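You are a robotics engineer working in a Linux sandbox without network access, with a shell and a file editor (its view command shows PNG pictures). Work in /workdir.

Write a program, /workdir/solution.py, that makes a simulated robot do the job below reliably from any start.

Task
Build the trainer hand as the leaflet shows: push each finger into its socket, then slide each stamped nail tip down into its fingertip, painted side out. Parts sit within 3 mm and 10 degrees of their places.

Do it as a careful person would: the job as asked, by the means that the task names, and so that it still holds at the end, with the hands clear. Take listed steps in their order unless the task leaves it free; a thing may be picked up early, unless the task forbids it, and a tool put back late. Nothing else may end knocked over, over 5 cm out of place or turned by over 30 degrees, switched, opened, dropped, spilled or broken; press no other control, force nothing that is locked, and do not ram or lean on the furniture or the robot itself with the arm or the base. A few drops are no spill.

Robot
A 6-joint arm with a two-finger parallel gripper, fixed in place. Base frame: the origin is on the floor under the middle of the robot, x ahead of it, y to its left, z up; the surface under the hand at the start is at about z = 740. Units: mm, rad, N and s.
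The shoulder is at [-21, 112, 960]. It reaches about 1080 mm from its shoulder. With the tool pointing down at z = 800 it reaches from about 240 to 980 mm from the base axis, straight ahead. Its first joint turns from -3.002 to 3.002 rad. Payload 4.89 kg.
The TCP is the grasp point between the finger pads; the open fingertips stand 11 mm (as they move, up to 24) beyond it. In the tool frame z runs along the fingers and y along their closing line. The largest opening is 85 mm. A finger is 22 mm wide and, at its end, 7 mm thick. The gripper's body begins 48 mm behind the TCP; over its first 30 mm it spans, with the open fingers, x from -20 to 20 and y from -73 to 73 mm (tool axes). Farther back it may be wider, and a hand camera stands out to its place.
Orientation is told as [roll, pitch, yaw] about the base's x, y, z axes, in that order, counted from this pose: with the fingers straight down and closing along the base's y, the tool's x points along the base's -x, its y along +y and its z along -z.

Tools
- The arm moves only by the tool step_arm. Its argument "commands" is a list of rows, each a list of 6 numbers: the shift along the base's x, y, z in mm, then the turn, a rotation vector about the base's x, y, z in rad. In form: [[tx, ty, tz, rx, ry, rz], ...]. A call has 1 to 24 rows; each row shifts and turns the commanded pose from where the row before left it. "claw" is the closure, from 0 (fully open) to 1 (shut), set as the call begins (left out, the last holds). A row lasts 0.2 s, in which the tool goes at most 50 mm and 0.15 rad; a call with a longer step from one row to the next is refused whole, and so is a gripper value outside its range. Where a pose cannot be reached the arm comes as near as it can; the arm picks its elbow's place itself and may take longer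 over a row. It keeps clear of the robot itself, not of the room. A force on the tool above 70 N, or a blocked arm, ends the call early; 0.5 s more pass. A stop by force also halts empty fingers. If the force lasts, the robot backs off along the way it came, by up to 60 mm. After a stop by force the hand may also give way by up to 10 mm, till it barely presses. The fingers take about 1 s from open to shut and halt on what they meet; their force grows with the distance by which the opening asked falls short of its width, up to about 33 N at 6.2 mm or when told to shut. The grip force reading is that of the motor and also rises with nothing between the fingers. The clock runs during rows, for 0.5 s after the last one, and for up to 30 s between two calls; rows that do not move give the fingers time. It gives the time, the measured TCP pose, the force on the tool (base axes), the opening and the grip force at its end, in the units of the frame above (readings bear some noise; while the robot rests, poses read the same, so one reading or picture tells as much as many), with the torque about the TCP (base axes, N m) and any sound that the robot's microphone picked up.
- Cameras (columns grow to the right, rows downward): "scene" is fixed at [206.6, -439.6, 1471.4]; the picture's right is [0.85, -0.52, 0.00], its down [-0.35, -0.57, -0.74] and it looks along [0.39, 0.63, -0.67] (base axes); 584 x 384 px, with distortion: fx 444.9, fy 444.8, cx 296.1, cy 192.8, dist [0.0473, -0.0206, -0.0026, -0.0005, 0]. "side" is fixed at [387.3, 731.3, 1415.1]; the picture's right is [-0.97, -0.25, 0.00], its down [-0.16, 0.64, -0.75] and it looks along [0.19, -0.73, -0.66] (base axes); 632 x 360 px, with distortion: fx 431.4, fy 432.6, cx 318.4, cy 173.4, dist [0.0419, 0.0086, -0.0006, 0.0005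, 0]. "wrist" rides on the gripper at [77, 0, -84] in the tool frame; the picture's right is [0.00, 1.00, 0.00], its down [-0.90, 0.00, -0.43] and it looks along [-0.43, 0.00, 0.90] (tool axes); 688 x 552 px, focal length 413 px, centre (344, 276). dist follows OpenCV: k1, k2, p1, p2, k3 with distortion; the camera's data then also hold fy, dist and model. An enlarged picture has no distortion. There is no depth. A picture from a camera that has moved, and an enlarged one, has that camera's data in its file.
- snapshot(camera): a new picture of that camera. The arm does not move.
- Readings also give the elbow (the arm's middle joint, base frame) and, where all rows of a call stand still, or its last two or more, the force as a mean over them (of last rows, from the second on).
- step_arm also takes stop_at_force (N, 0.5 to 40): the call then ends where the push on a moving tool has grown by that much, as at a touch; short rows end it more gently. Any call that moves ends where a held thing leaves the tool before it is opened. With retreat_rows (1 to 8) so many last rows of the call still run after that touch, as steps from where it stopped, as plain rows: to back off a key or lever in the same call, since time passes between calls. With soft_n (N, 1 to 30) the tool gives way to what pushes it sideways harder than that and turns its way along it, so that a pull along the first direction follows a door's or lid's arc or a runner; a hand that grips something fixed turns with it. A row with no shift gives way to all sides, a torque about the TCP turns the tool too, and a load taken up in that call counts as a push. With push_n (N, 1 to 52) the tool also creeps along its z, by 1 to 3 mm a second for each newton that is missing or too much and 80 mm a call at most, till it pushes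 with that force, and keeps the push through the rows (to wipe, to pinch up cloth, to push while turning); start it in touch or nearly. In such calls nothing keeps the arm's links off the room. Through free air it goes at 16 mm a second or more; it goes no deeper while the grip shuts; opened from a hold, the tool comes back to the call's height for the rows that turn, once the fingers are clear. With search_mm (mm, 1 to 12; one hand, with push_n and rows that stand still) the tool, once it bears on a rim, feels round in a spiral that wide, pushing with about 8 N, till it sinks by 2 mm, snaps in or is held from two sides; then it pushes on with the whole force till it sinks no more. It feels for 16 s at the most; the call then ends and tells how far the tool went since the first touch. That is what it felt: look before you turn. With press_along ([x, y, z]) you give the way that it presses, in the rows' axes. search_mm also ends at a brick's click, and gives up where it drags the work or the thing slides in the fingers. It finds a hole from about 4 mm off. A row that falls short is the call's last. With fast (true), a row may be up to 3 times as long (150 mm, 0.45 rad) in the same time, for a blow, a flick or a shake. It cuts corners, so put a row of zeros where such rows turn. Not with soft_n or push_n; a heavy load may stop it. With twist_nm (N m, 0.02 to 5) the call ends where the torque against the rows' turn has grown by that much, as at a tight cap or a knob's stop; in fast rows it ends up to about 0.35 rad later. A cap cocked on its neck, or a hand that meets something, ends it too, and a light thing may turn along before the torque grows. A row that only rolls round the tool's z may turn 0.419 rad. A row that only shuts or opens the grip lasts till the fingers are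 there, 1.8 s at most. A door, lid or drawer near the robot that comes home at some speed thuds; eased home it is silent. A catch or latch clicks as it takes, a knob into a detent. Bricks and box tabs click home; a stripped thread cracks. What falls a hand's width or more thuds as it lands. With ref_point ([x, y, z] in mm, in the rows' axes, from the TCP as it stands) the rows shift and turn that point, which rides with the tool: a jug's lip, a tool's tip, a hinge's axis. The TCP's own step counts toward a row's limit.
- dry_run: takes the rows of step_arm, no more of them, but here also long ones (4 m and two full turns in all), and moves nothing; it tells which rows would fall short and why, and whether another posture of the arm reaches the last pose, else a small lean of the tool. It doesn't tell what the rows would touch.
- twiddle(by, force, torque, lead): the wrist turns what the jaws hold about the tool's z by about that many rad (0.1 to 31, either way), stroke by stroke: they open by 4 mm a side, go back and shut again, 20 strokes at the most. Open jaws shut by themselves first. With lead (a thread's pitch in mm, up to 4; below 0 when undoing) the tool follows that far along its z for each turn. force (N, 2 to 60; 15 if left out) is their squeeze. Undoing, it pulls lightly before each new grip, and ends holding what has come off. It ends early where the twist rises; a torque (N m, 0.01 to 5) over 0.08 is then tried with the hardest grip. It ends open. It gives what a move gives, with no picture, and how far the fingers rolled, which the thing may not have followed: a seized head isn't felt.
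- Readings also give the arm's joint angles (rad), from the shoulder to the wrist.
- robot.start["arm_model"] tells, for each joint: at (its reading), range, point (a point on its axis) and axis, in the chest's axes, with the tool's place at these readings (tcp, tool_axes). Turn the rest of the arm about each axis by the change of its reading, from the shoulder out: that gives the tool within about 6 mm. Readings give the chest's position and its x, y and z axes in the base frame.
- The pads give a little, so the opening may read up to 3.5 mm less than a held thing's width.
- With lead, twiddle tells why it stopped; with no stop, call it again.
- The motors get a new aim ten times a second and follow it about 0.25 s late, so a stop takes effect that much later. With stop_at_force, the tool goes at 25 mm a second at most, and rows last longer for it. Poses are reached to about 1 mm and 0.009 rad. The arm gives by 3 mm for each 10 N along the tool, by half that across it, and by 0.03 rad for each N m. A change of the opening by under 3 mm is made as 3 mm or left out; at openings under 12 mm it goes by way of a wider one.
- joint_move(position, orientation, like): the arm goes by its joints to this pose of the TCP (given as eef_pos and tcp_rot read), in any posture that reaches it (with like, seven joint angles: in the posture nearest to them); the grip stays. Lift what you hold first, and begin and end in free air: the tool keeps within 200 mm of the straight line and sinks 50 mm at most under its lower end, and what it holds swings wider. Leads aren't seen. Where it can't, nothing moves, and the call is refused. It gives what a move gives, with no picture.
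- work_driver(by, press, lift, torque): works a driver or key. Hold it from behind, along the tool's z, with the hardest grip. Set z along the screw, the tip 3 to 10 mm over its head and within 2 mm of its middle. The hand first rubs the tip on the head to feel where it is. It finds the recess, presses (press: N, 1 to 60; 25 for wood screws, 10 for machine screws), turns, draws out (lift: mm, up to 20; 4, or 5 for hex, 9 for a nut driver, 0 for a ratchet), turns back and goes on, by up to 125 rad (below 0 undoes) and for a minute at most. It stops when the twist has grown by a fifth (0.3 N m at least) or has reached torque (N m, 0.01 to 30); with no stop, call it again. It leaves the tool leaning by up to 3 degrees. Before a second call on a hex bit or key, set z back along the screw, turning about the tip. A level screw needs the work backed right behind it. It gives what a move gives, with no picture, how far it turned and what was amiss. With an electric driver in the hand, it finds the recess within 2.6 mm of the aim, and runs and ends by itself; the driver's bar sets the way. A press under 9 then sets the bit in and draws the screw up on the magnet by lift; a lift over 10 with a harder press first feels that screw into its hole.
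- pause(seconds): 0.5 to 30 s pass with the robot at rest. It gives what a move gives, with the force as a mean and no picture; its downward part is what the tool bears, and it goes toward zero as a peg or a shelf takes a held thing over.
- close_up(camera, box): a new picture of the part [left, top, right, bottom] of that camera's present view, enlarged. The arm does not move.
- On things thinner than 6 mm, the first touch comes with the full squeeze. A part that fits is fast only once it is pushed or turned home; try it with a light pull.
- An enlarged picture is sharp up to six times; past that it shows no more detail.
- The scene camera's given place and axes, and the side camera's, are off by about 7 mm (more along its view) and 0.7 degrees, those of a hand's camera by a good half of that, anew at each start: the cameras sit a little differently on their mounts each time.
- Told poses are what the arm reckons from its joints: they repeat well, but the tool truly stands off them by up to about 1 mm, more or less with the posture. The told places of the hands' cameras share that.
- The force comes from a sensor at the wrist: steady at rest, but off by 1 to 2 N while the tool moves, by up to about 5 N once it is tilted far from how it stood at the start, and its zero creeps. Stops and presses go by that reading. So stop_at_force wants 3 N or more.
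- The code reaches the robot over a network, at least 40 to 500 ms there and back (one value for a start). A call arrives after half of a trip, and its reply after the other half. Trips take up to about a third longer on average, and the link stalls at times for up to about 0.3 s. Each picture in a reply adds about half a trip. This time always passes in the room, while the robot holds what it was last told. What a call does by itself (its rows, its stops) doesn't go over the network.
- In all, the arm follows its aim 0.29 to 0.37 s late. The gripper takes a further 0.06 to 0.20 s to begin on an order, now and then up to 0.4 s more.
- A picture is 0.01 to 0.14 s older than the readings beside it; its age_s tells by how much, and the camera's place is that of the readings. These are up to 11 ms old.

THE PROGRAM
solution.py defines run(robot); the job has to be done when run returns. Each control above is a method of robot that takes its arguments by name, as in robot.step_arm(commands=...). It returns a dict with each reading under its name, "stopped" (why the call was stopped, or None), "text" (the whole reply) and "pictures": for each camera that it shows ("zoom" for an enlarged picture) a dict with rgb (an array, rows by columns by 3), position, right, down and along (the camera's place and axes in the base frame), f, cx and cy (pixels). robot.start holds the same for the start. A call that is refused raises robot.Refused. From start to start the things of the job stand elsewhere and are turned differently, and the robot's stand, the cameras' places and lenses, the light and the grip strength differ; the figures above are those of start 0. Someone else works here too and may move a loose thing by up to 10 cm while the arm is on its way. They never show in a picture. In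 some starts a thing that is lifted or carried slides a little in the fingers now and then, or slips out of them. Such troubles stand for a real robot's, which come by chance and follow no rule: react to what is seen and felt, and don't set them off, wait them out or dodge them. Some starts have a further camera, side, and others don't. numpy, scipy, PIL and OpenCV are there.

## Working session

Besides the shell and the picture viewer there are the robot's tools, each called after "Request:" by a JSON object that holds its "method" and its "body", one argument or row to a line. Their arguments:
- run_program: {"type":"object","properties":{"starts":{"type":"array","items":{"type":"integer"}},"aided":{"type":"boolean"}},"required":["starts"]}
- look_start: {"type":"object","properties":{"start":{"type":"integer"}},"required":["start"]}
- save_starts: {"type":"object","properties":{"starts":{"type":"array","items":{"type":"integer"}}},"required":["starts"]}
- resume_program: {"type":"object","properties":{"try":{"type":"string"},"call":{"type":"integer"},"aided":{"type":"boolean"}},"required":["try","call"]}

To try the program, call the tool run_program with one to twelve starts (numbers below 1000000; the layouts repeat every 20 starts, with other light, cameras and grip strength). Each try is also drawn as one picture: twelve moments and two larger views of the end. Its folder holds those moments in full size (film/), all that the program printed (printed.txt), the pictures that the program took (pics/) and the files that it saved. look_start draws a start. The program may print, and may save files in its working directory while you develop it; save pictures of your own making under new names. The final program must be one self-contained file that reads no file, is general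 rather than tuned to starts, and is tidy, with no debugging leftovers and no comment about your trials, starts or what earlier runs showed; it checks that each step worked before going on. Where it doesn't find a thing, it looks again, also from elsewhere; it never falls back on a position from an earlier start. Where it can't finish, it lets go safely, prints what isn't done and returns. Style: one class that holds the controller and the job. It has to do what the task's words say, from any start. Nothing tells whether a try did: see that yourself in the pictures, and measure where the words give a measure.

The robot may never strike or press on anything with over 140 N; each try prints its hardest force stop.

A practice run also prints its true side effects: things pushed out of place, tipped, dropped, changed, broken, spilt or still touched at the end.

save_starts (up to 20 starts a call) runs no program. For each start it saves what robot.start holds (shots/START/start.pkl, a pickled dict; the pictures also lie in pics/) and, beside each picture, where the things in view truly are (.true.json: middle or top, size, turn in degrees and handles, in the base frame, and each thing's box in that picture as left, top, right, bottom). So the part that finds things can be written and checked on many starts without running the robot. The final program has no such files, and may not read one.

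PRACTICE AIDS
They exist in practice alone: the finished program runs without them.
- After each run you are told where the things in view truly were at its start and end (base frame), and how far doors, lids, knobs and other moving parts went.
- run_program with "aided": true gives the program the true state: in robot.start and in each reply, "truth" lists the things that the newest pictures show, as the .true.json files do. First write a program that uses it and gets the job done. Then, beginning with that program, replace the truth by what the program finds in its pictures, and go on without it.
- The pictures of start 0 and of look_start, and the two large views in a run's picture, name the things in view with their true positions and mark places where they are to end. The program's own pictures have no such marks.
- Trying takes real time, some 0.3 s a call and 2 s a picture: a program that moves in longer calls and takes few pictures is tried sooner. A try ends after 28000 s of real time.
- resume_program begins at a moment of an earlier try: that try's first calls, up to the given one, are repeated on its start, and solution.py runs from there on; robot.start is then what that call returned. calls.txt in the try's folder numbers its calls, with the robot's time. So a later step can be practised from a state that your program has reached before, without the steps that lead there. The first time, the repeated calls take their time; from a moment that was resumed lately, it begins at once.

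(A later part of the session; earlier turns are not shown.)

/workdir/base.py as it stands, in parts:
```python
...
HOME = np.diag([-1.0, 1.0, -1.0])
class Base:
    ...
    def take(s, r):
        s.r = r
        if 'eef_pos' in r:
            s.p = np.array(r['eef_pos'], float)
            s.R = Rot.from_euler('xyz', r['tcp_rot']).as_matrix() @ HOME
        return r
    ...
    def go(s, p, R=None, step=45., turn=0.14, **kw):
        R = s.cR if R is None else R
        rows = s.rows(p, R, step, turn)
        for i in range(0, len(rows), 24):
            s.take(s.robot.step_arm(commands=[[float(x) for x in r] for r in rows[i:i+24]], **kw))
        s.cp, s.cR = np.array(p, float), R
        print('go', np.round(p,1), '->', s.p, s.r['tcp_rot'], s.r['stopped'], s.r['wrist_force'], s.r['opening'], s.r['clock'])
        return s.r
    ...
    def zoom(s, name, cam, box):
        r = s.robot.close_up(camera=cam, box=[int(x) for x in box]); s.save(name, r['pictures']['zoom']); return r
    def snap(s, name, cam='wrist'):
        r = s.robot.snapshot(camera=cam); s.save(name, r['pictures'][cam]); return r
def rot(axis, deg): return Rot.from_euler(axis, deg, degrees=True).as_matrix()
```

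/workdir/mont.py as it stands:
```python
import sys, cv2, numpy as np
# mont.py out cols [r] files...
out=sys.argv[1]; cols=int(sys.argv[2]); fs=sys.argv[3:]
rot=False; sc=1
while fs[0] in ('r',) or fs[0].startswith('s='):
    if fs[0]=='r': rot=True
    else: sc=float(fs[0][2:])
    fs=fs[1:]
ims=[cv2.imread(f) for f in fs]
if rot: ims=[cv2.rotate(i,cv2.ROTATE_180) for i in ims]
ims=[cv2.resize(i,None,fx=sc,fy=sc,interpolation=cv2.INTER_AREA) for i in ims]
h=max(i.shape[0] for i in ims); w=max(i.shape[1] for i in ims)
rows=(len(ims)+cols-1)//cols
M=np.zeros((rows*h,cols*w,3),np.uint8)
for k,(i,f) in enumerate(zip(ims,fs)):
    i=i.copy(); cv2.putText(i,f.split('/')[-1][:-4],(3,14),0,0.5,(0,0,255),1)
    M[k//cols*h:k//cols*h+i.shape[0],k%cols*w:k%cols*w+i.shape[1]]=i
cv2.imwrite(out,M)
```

View /workdir/w/m.png

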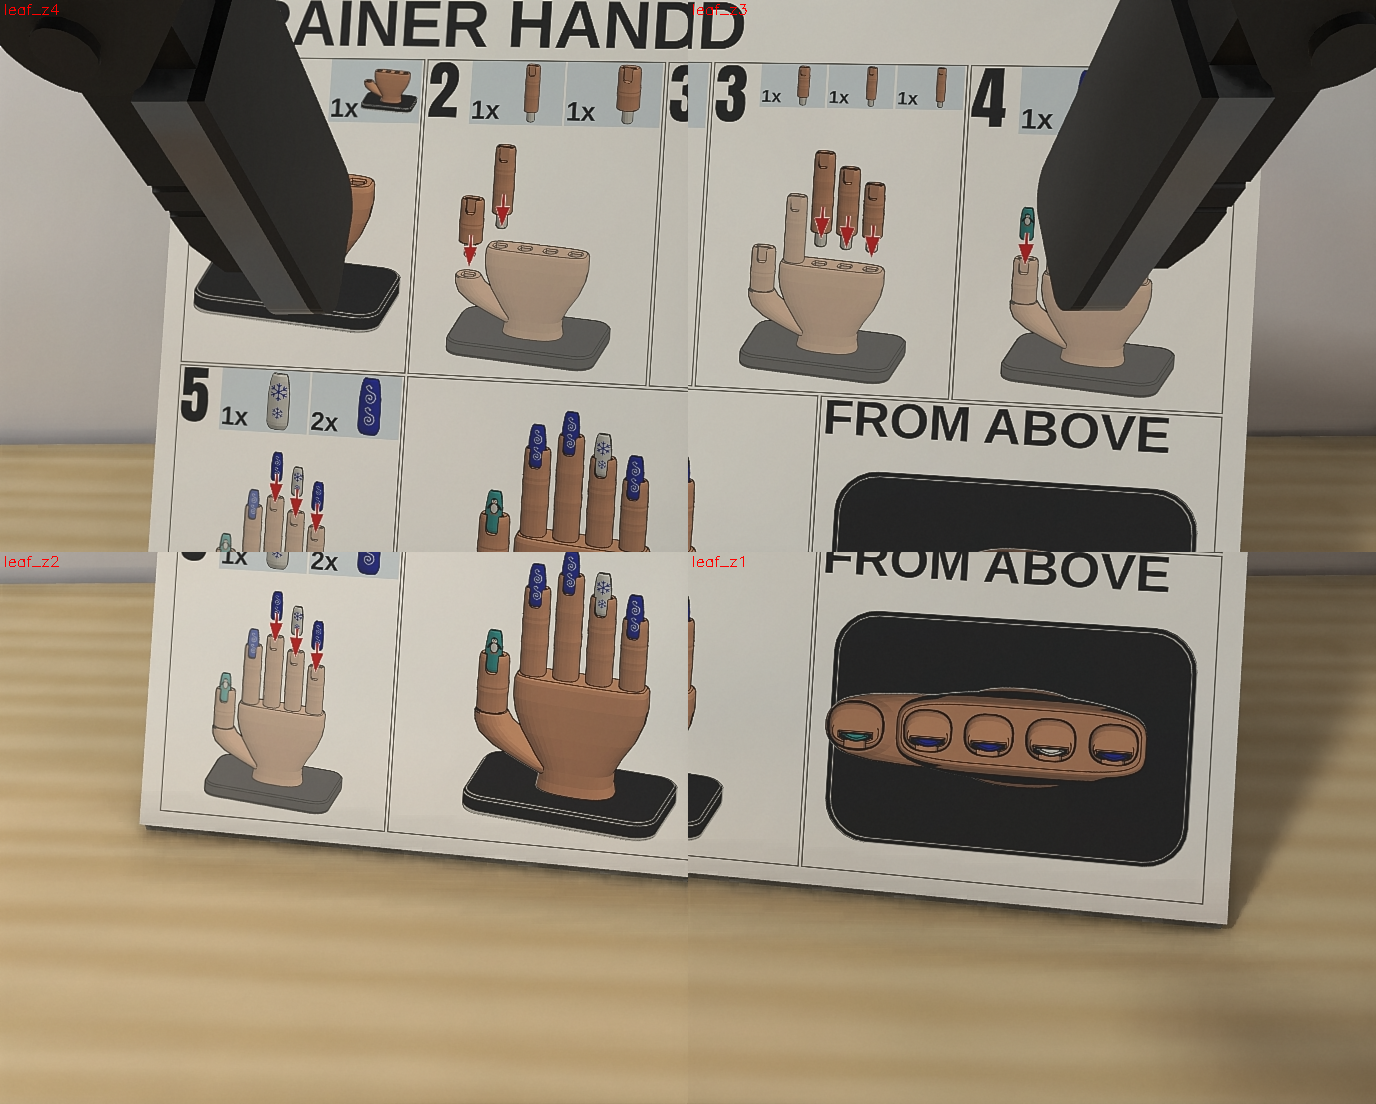

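View /workdir/w/m2.png

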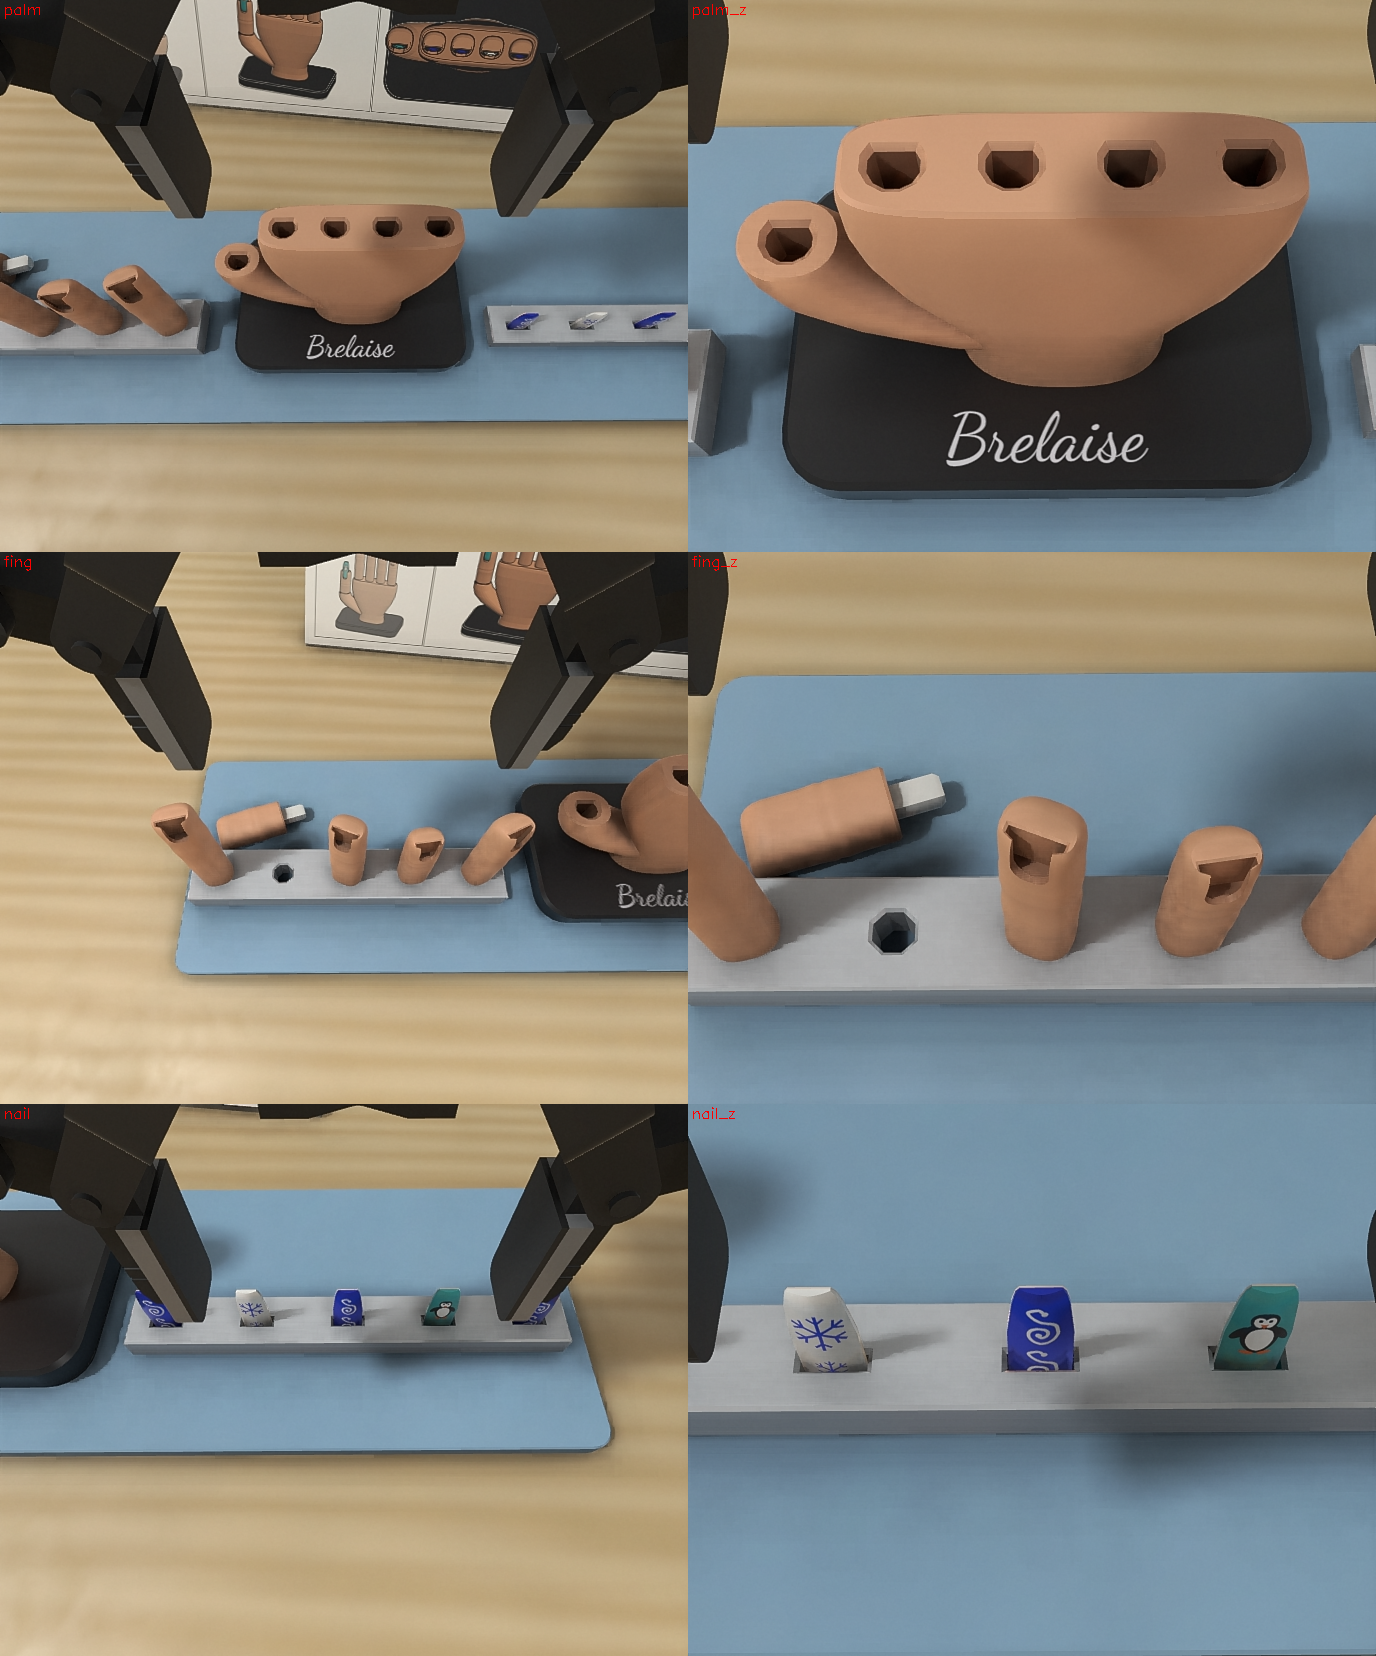

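```bash
cd /workdir; cat >> base.py <<'EOF'
CAMP=np.array([77.,0,-84]); 
CAMR=np.array([[0,1,0],[-0.9018,0,-0.432],[-0.432,0,0.9018]]).T
def proj(pic,P):
    d=np.asarray(P,float)-pic['position']; z=d@pic['along']
    return np.stack([pic['cx']+pic['f']*(d@pic['right'])/z, pic['cy']+pic['f']*(d@pic['down'])/z],-1)
def view(b,name,target,yaw,elev,dist,half,off=8):
    """camera looks at target from elevation elev (deg), heading yaw"""
    R=rot('z',yaw)@rot('y',(elev-64.4)+off)@HOME
    dirn=rot('z',yaw)@np.array([np.cos(np.radians(elev)),0,-np.sin(np.radians(elev))])
    R=rot('z',yaw)@rot('y',(elev-64.4)-off)@HOME
    cam=np.array(target,float)-dirn*dist
    p=cam-R@CAMP
    b.go(p,R)
    C=b.R@CAMR; c=dict(position=b.p+b.R@CAMP,right=C[:,0],down=C[:,1],along=C[:,2],f=413,cx=344,cy=276)
    for k,(t,h) in enumerate([(target,half)]):
        u,v=proj(c,t); hp=max(57.4,h*413/dist)
        b.zoom(name,'wrist',[u-hp,v-hp*.8,u+hp,v+hp*.8])
EOF
cat base.py > solution.py; cat >> solution.py <<'EOF'
def run(robot):
    b = Base(robot)
    b.go([500, 300, 1020])
    view(b,'a_ftop',[575,338,820],0,90,190,20)
    view(b,'a_ftop2',[575,380,834],0,90,170,20)
    view(b,'a_ftop3',[575,464,848],0,90,170,20)
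    view(b,'a_thumbtop',[615,440,758],0,90,240,45)
    view(b,'a_ptop',[595,181,848],0,90,170,60)
    view(b,'a_ptop2',[595,190,848],0,90,170,20)
    view(b,'a_ptop3',[595,245,810],0,90,200,20)
    view(b,'a_ntop',[573,-15,780],0,90,160,20)
    b.go([480,-15,900],HOME)
    view(b,'a_nfront',[573,-15,772],0,20,190,20)
    view(b,'a_pfront',[595,190,810],0,10,240,95)
    view(b,'a_ffront',[575,338,795],0,10,200,45)
    view(b,'a_ffront2',[575,338,810],0,10,190,20)
    view(b,'a_ffront3',[575,420,800],0,10,220,75)
    b.go([480,400,950],HOME)
    b.go([575,520,950],rot('z',-90)@HOME)
    view(b,'a_fside',[575,464,806],-90,10,200,60)
    view(b,'a_fside2',[575,464,835],-90,10,180,20)
    b.go([575,520,950],rot('z',-90)@HOME)
    b.go([575,-150,950],HOME)
    b.go([575,-150,950],rot('z',90)@HOME)
    view(b,'a_nside',[573,-99,772],90,20,180,20)
    view(b,'a_pside',[595,181,800],90,15,300,80)
EOF
```

```text
(no output)
```

Request:
{"method": "run_program", "body": {
  "starts": [3]
}}

```text
start 3: the program ran to its end; ended at 56 s after 41 calls; force stops 0; side effects: none; picture: runs/004_start3/film.png
truly, at the start (base frame, mm): trainer long finger middle [575.0, 464.0, 798.0], turned -76.0 degrees; trainer thumb middle [615.0, 440.0, 758.0], turned -162.0 degrees; trainer medium finger middle [575.0, 380.0, 791.0], turned -112.0 degrees; trainer little finger middle [575.0, 338.0, 784.0], turned -82.0 degrees; trainer medium finger middle [575.0, 296.0, 791.0], turned -65.0 degrees; blue swirl nail tip middle [573.0, 69.0, 765.0], turned -90.0 degrees; white snowflake nail tip middle [573.0, 27.0, 765.0], turned -90.0 degrees; blue swirl nail tip middle [573.0, -15.0, 765.0], turned -90.0 degrees; teal penguin nail tip middle [573.0, -57.0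, 765.0], turned -90.0 degrees; blue swirl nail tip middle [573.0, -99.0, 765.0], turned -90.0 degrees; trainer palm middle [595.0, 181.0, 798.0], turned -90.0 degrees; blue parts board middle [595.0, 180.0, 752.0], turned -90.0 degrees; trainer hand leaflet middle [877.0, 197.0, 873.0], turned -98.0 degrees
truly, at the end (base frame, mm): trainer long finger middle [575.0, 464.0, 798.0], turned -76.0 degrees; trainer thumb middle [615.0, 440.0, 758.0], turned -162.0 degrees; trainer medium finger middle [575.0, 380.0, 791.0], turned -112.0 degrees; trainer little finger middle [575.0, 338.0, 784.0], turned -82.0 degrees; trainer medium finger middle [575.0, 296.0, 791.0], turned -65.0 degrees; blue swirl nail tip middle [573.0, 69.0, 765.0], turned -90.0 degrees; white snowflake nail tip middle [573.0, 27.0, 765.0], turned -90.0 degrees; blue swirl nail tip middle [573.0, -15.0, 765.0], turned -90.0 degrees; teal penguin nail tip middle [573.0, -57.0, 765.0], turned -90.0 degrees; blue swirl nail tip middle [573.0, -99.0, 765.0], turned -90.0 degrees; trainer palm middle [595.0, 181.0, 798.0], turned -90.0 degrees; blue parts board middle [595.0, 180.0, 752.0], turned -90.0 degrees; trainer hand leaflet middle [877.0, 197.0, 873.0], turned -98.0 degrees
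go [ 500  300 1020] -> [ 499.5  300.4 1020. ] [-0.002, 0.002, 0.0] None [0.3, -0.4, -0.3] 85.1 1.9
go [623.  338.  906.6] -> [622.9 337.3 907.2] [0.002, 0.307, 0.001] None [-0.2, -0.7, -0.1] 85.1 3.6
go [623.  380.  900.6] -> [622.2 380.  901. ] [0.0, 0.305, 0.002] None [0.0, -0.7, 0.0] 85.1 5.1
go [623.  464.  914.6] -> [621.9 464.1 914.4] [0.0, 0.304, 0.002] None [-0.1, -0.9, -0.6] 85.1 6.7
go [663.  440.  894.6] -> [662.8 439.1 894.7] [0.004, 0.306, 0.002] None [-0.3, -0.6, -0.4] 85.1 8.4
go [643.  181.  914.6] -> [642.6 180.2 914.9] [0.004, 0.307, 0.0] None [0.2, -0.6, 0.1] 85.1 11.0
go [643.  190.  914.6] -> [643.4 189.8 914.8] [0.002, 0.309, 0.0] None [0.2, -0.9, -0.4] 85.1 12.5
go [643.  245.  906.6] -> [643.6 245.5 907. ] [-0.002, 0.307, 0.0] None [0.1, -0.4, 0.1] 85.1 14.2
go [621.  -15.  836.6] -> [620.9 -15.4 836.6] [0.004, 0.307, 0.0] None [-0.2, -0.5, 0.0] 85.1 17.0
go [480 -15 900] -> [480.5 -14.9 899.7] [0.0, -0.002, -0.002] None [-0.4, -0.2, -0.2] 85.1 19.3
go [508.  -15.  846.7] -> [508.2 -15.1 847.4] [0.0, -0.911, 0.0] None [0.0, 1.9, -0.4] 85.1 21.6
go [468.8 190.  881. ] -> [470.1 189.5 881.4] [0.005, -1.093, -0.011] None [-0.9, 2.5, -0.5] 85.1 24.7
go [488.2 338.  859.1] -> [489.1 338.2 859.2] [0.002, -1.093, -0.009] None [-1.2, 3.1, -0.3] 85.1 26.8
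go [498.  338.  872.3] -> [498.6 337.9 872.6] [0.005, -1.092, -0.009] None [-0.5, 2.9, -0.5] 85.1 29.1
go [468.5 420.  867.5] -> [468.7 420.4 868.1] [0.002, -1.094, -0.009] None [-0.7, 2.9, -0.7] 85.1 30.8
go [480 400 950] -> [480.2 399.9 949.9] [0.0, 0.0, 0.0] None [0.4, -0.2, -0.5] 85.1 33.8
go [575 520 950] -> [574.5 520.1 950.2] [0.004, -0.002, -1.569] None [0.0, -0.6, 0.2] 85.1 37.2
go [575.  550.8 870.1] -> [574.8 544.4 886.9] [0.002, -0.855, -1.571] None [-1.8, 0.4, -2.4] 85.1 39.4
go [575.  531.2 895.6] -> [574.7 524.4 912.5] [0.0, -0.857, -1.571] None [-1.9, 0.2, -1.6] 85.1 41.1
go [575 520 950] -> [574.5 512.8 966.8] [0.005, 0.231, -1.573] None [0.6, -0.3, 0.2] 85.1 44.0
go [ 575 -150  950] -> [ 574.3 -158.2  966.8] [0.003, 0.232, -0.004] None [0.1, -1.1, 0.1] 85.1 47.8
go [ 575 -150  950] -> [ 574.1 -157.5  966.6] [0.005, 0.23, 1.573] None [-0.1, -0.3, -0.5] 85.1 51.1
go [ 573.  -154.6  843.3] -> [ 572.9 -162.8  861. ] [0.002, -0.684, 1.572] None [0.7, 0.2, 0.8] 85.1 53.4
go [595.    3.5 897.3] -> [594.4  -4.5 914.2] [0.005, -0.768, 1.571] None [0.6, 0.3, 1.0] 85.1 55.6
```

```bash
cd /workdir/runs/004_start3; python3 ../../mont.py ../../w/m.png 3 r s=0.8 a_ftop.png a_ftop2.png a_ftop3.png a_thumbtop.png a_ptop.png a_ptop2.png a_ptop3.png a_ntop.png a_nfront.png;  python3 ../../mont.py ../../w/m2.png 3 r s=0.8 a_pfront.png a_ffront.png a_ffront2.png a_ffront3.png a_fside.png a_fside2.png a_nside.png a_pside.png
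```

```text
(no output)
```

View /workdir/w/m.png

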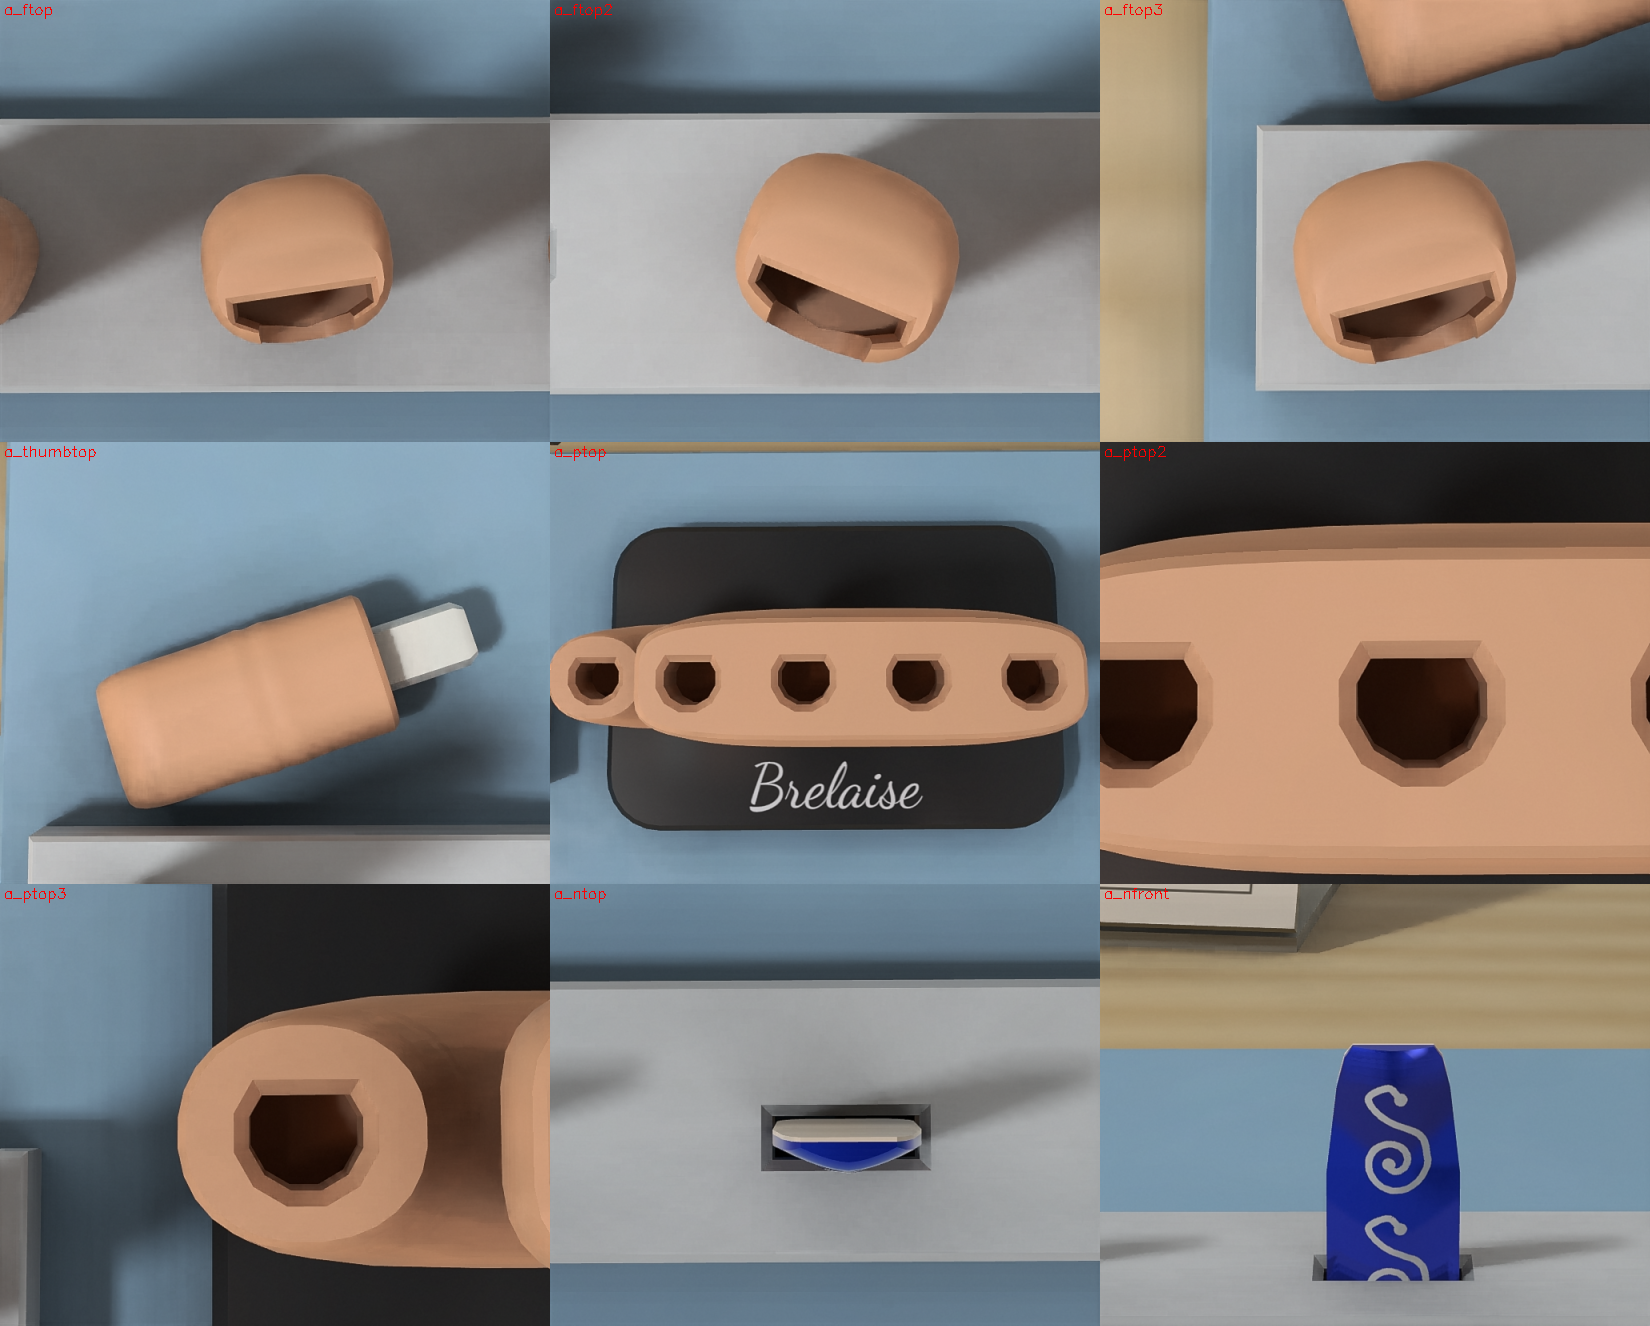

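View /workdir/w/m2.png

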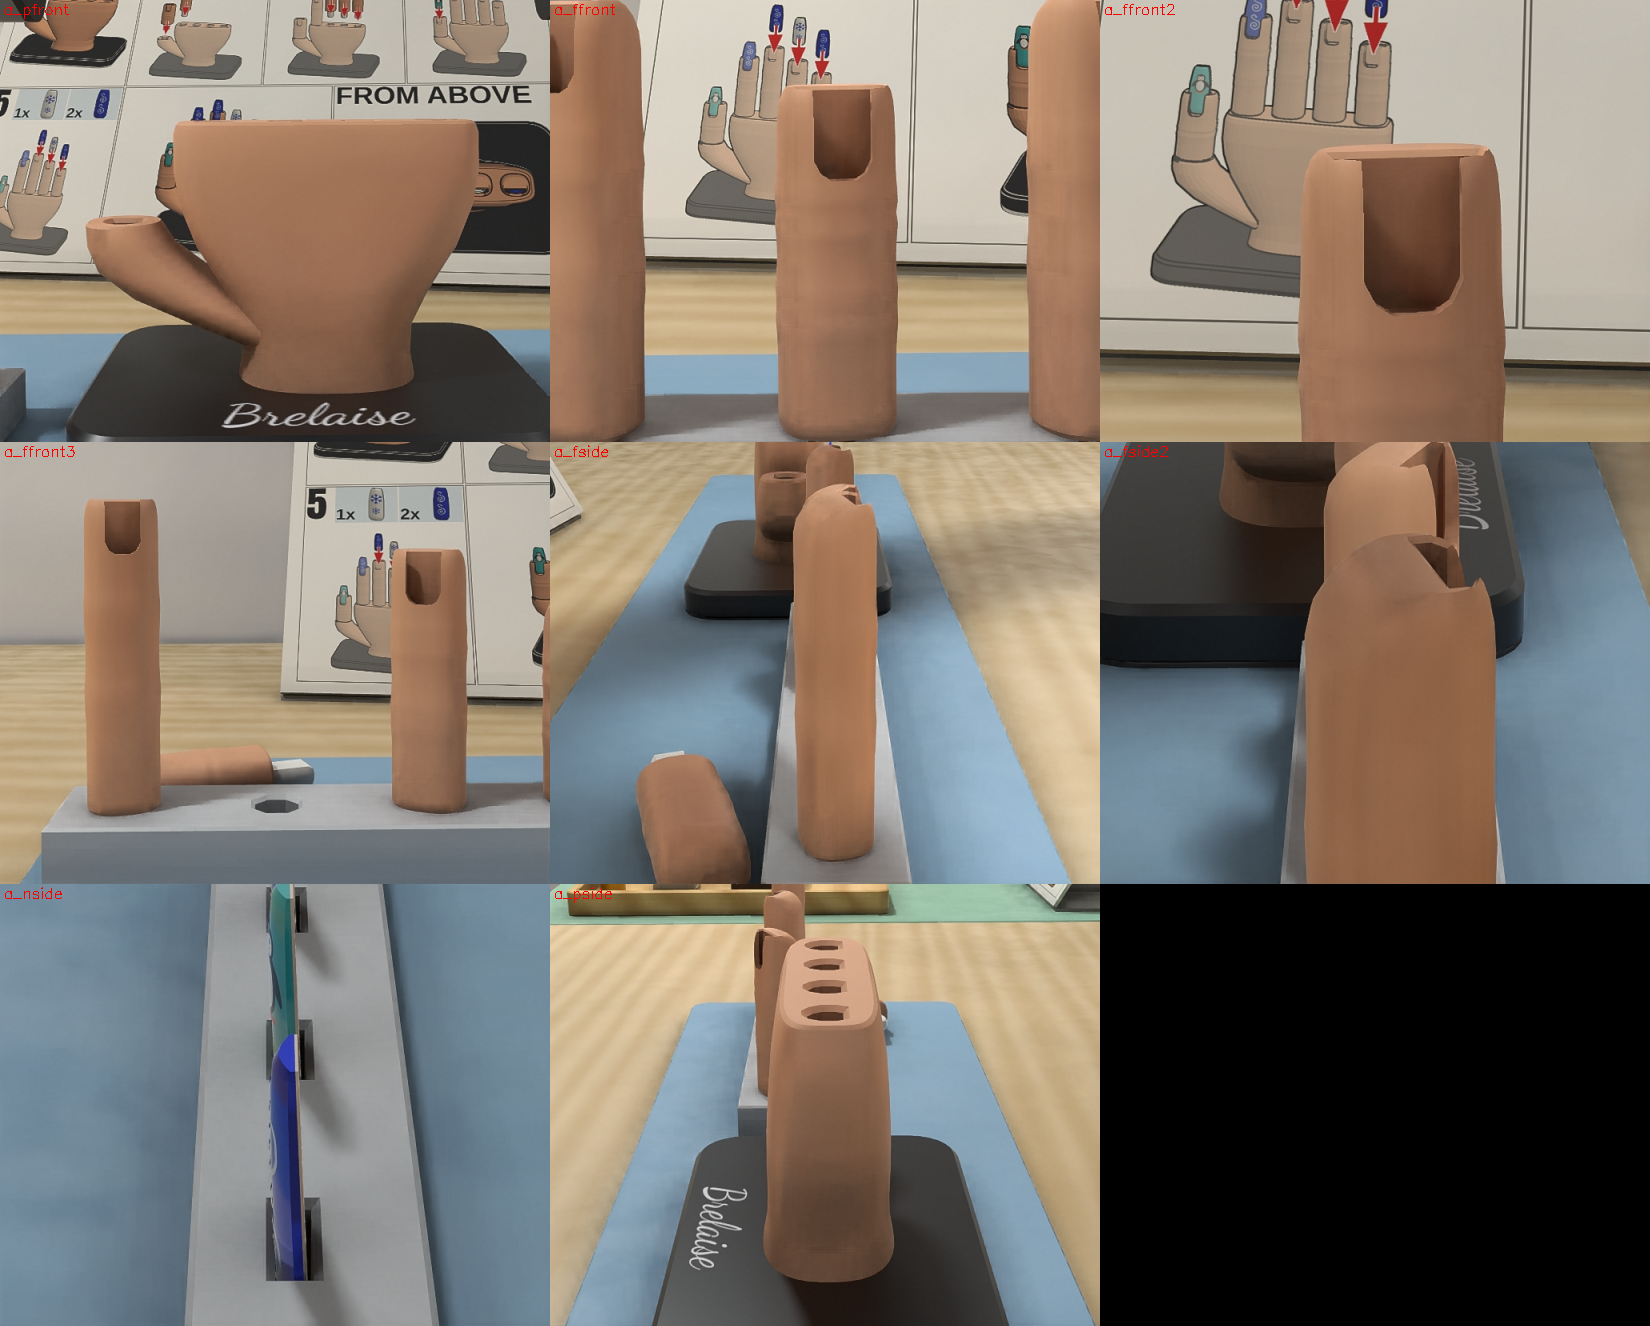

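```bash
cd /workdir
cat base.py > solution.py; cat >> solution.py <<'EOF'
def run(robot):
    b = Base(robot)
    b.go([560, 181, 1000])
    T=[595,195,845]
    k=0
    for yaw,el,d in [(0,64,200),(0,90,200),(0,40,200),(0,64,320),(45,64,200),(90,64,200),(90,90,200),(90,40,200),(90,64,320),(135,64,200),(45,80,250),(-45,64,200),(-90,64,200),(-90,90,200),(-90,50,200),(-90,64,320),(-135,64,200)]:
        view(b,f'c{k:02d}',T,yaw,el,d,85,off=0); k+=1
    b.go([420,100,900],HOME)
    b.go([400,100,860],HOME)
    for c in [0,0.3,0.55,0.72,0.8,0.9,1.0]:
        b.take(robot.step_arm(commands=[[0]*6]*3,claw=c)); print(c,b.r['opening'],b.r['grasp_force'],b.r['clock'])
        b.snap(f'g{int(c*100):03d}')
    for c in [1.0,0.65,0]:
      for yaw in (0,1):
        for cam in ['side']:
            pic=robot.start['pictures'][cam]
            d=np.array([400,100,1000])-pic['position']; d/=np.linalg.norm(d)
            az=np.degrees(np.arctan2(d[1],d[0]))
            el=np.degrees(np.arcsin(-d[2]))
            R=rot('z',az)@rot('y',el)@rot('z',90*yaw)@HOME
            b.go([400,100,1000],R,claw=c)
            b.take(robot.step_arm(commands=[[0]*6]*3))
            u,v=proj(pic,b.p-b.R[:,2]*90)
            b.zoom(f's{int(c*100):03d}_{yaw}',cam,[u-140,v-80,u+140,v+80])
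EOF
```

```text
(no output)
```

Request:
{"method": "run_program", "body": {
  "starts": [3]
}}

```text
start 3: the program ran to its end; ended at 93 s after 69 calls; force stops 0; side effects: none; picture: runs/005_start3/film.png
truly, at the start (base frame, mm): trainer long finger middle [575.0, 464.0, 798.0], turned -76.0 degrees; trainer thumb middle [615.0, 440.0, 758.0], turned -162.0 degrees; trainer medium finger middle [575.0, 380.0, 791.0], turned -112.0 degrees; trainer little finger middle [575.0, 338.0, 784.0], turned -82.0 degrees; trainer medium finger middle [575.0, 296.0, 791.0], turned -65.0 degrees; blue swirl nail tip middle [573.0, 69.0, 765.0], turned -90.0 degrees; white snowflake nail tip middle [573.0, 27.0, 765.0], turned -90.0 degrees; blue swirl nail tip middle [573.0, -15.0, 765.0], turned -90.0 degrees; teal penguin nail tip middle [573.0, -57.0, 765.0], turned -90.0 degrees; blue swirl nail tip middle [573.0, -99.0, 765.0], turned -90.0 degrees; trainer palm middle [595.0, 181.0, 798.0], turned -90.0 degrees; blue parts board middle [595.0, 180.0, 752.0], turned -90.0 degrees; trainer hand leaflet middle [877.0, 197.0, 873.0], turned -98.0 degrees
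truly, at the end (base frame, mm): trainer long finger middle [575.0, 464.0, 798.0], turned -76.0 degrees; trainer thumb middle [615.0, 440.0, 758.0], turned -162.0 degrees; trainer medium finger middle [575.0, 380.0, 791.0], turned -112.0 degrees; trainer little finger middle [575.0, 338.0, 784.0], turned -82.0 degrees; trainer medium finger middle [575.0, 296.0, 791.0], turned -65.0 degrees; blue swirl nail tip middle [573.0, 69.0, 765.0], turned -90.0 degrees; white snowflake nail tip middle [573.0, 27.0, 765.0], turned -90.0 degrees; blue swirl nail tip middle [573.0, -15.0, 765.0], turned -90.0 degrees; teal penguin nail tip middle [573.0, -57.0, 765.0], turned -90.0 degrees; blue swirl nail tip middle [573.0, -99.0, 765.0], turned -90.0 degrees; trainer palm middle [595.0, 181.0, 798.0], turned -90.0 degrees; blue parts board middle [595.0, 180.0, 752.0], turned -90.0 degrees
0.443, 0.0] None [0.0, -1.1, -0.1] 85.1 4.5
go [546.6 195.  928.9] -> [546.9 195.3 929. ] [0.0, -0.426, 0.0] None [-0.6, 1.1, -0.3] 85.1 7.2
go [ 532.3  195.  1049.2] -> [ 532.4  194.6 1050. ] [-0.002, -0.016, 0.0] None [0.2, -0.4, -0.2] 85.1 9.1
go [587.9 187.9 941.3] -> [588.6 187.4 941.3] [-0.002, -0.008, 0.79] None [-0.4, -0.4, 0.1] 85.1 11.5
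go [595.  184.9 941.3] -> [595.3 184.2 940.8] [0.002, -0.007, 1.573] None [-0.1, -0.3, -0.3] 85.1 14.0
go [595.  228.1 936. ] -> [595.8 227.7 936.7] [-0.007, 0.449, 1.564] None [-0.9, -0.1, -1.0] 85.1 16.1
go [595.  146.6 928.9] -> [595.7 146.8 929.3] [0.0, -0.426, 1.571] None [0.4, 0.2, 0.4] 85.1 18.7
go [ 595.   132.3 1049.2] -> [ 595.6  132.4 1049.6] [-0.005, -0.007, 1.569] None [0.3, -0.3, -0.3] 85.1 20.8
go [602.1 187.9 941.3] -> [602.9 188.2 941.3] [0.003, -0.011, 2.354] None [0.3, -0.7, 0.1] 85.1 23.2
go [600.8 200.8 989.6] -> [601.4 201.  989. ] [0.0, 0.268, 0.784] None [-0.4, -0.7, -0.2] 85.1 26.9
go [587.9 202.1 941.3] -> [588.7 202.5 941.5] [-0.002, -0.007, -0.786] None [0.3, -0.2, 0.4] 85.1 30.6
go [595.  205.1 941.3] -> [595.3 205.3 941. ] [-0.001, -0.009, -1.576] None [-0.1, -0.2, 0.0] 85.1 33.1
go [595.  161.9 936. ] -> [596.1 162.5 936.8] [0.007, 0.447, -1.571] None [0.2, -0.1, 0.9] 85.1 35.1
go [595.  228.1 936. ] -> [595.8 228.4 936.3] [0.004, -0.251, -1.576] None [-0.9, -0.3, -0.8] 85.1 37.4
go [ 595.   257.7 1049.2] -> [ 595.3  258.4 1048.9] [0.001, -0.005, -1.572] None [0.1, -0.3, -0.6] 85.1 39.3
go [602.1 202.1 941.3] -> [602.3 202.2 940.9] [-0.002, -0.007, -2.358] None [0.1, -0.3, 0.3] 85.1 41.8
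go [420 100 900] -> [420.9  99.7 900.1] [-0.002, 0.004, -0.003] None [0.1, -0.3, -0.1] 85.1 46.5
go [400 100 860] -> [400.7 100.  860.3] [0.0, 0.002, -0.003] None [0.4, -0.3, 0.0] 85.1 47.6
0 85.1 0.0 49.0
0.3 59.1 0.0 51.3
0.55 38.3 0.0 53.6
0.72 24.1 0.1 55.9
0.8 17.2 0.1 57.9
0.9 8.2 0.0 60.0
1.0 0.0 17.8 62.3
go [ 400  100 1000] -> [ 400.6  100.3 1000.6] [-0.004, 0.587, -1.354] None [0.8, -0.2, 0.7] 0.0 65.7
go [ 400  100 1000] -> [ 400.7   99.8 1000.2] [0.587, 0.002, 0.222] None [0.4, -0.4, 0.6] 0.0 70.9
go [ 400  100 1000] -> [ 400.6   99.8 1000.4] [0.0, 0.59, -1.349] None [0.7, -0.3, 0.3] 30.0 76.0
go [ 400  100 1000] -> [ 400.8   99.9 1000.4] [0.585, 0.0, 0.222] None [0.6, -0.5, 0.9] 30.0 81.1
go [ 400  100 1000] -> [ 400.9   99.7 1000.3] [-0.002, 0.592, -1.353] None [0.4, -0.4, 0.5] 85.1 86.2
go [ 400  100 1000] -> [ 401.2   99.7 1000.6] [0.586, 0.004, 0.225] None [0.5, -0.6, 0.8] 85.1 91.4
```

```bash
cd /workdir/runs/005_start3; python3 ../../mont.py ../../w/m.png 3 r s=0.7 g000.png g030.png g055.png g080.png g090.png g100.png;  python3 ../../mont.py ../../w/m2.png 3 s=0.9 s100_0.png s065_0.png s000_0.png s100_1.png s065_1.png s000_1.png; python3 -c "
import pickle,numpy as np
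p=pickle.load(open('s100_0.pkl','rb')); print(p['f'],np.linalg.norm(p['position']-p['tcp']),p['rgb'].shape)"
```

```text
1108.8 1185.3979120953436 (357, 632, 3)
```

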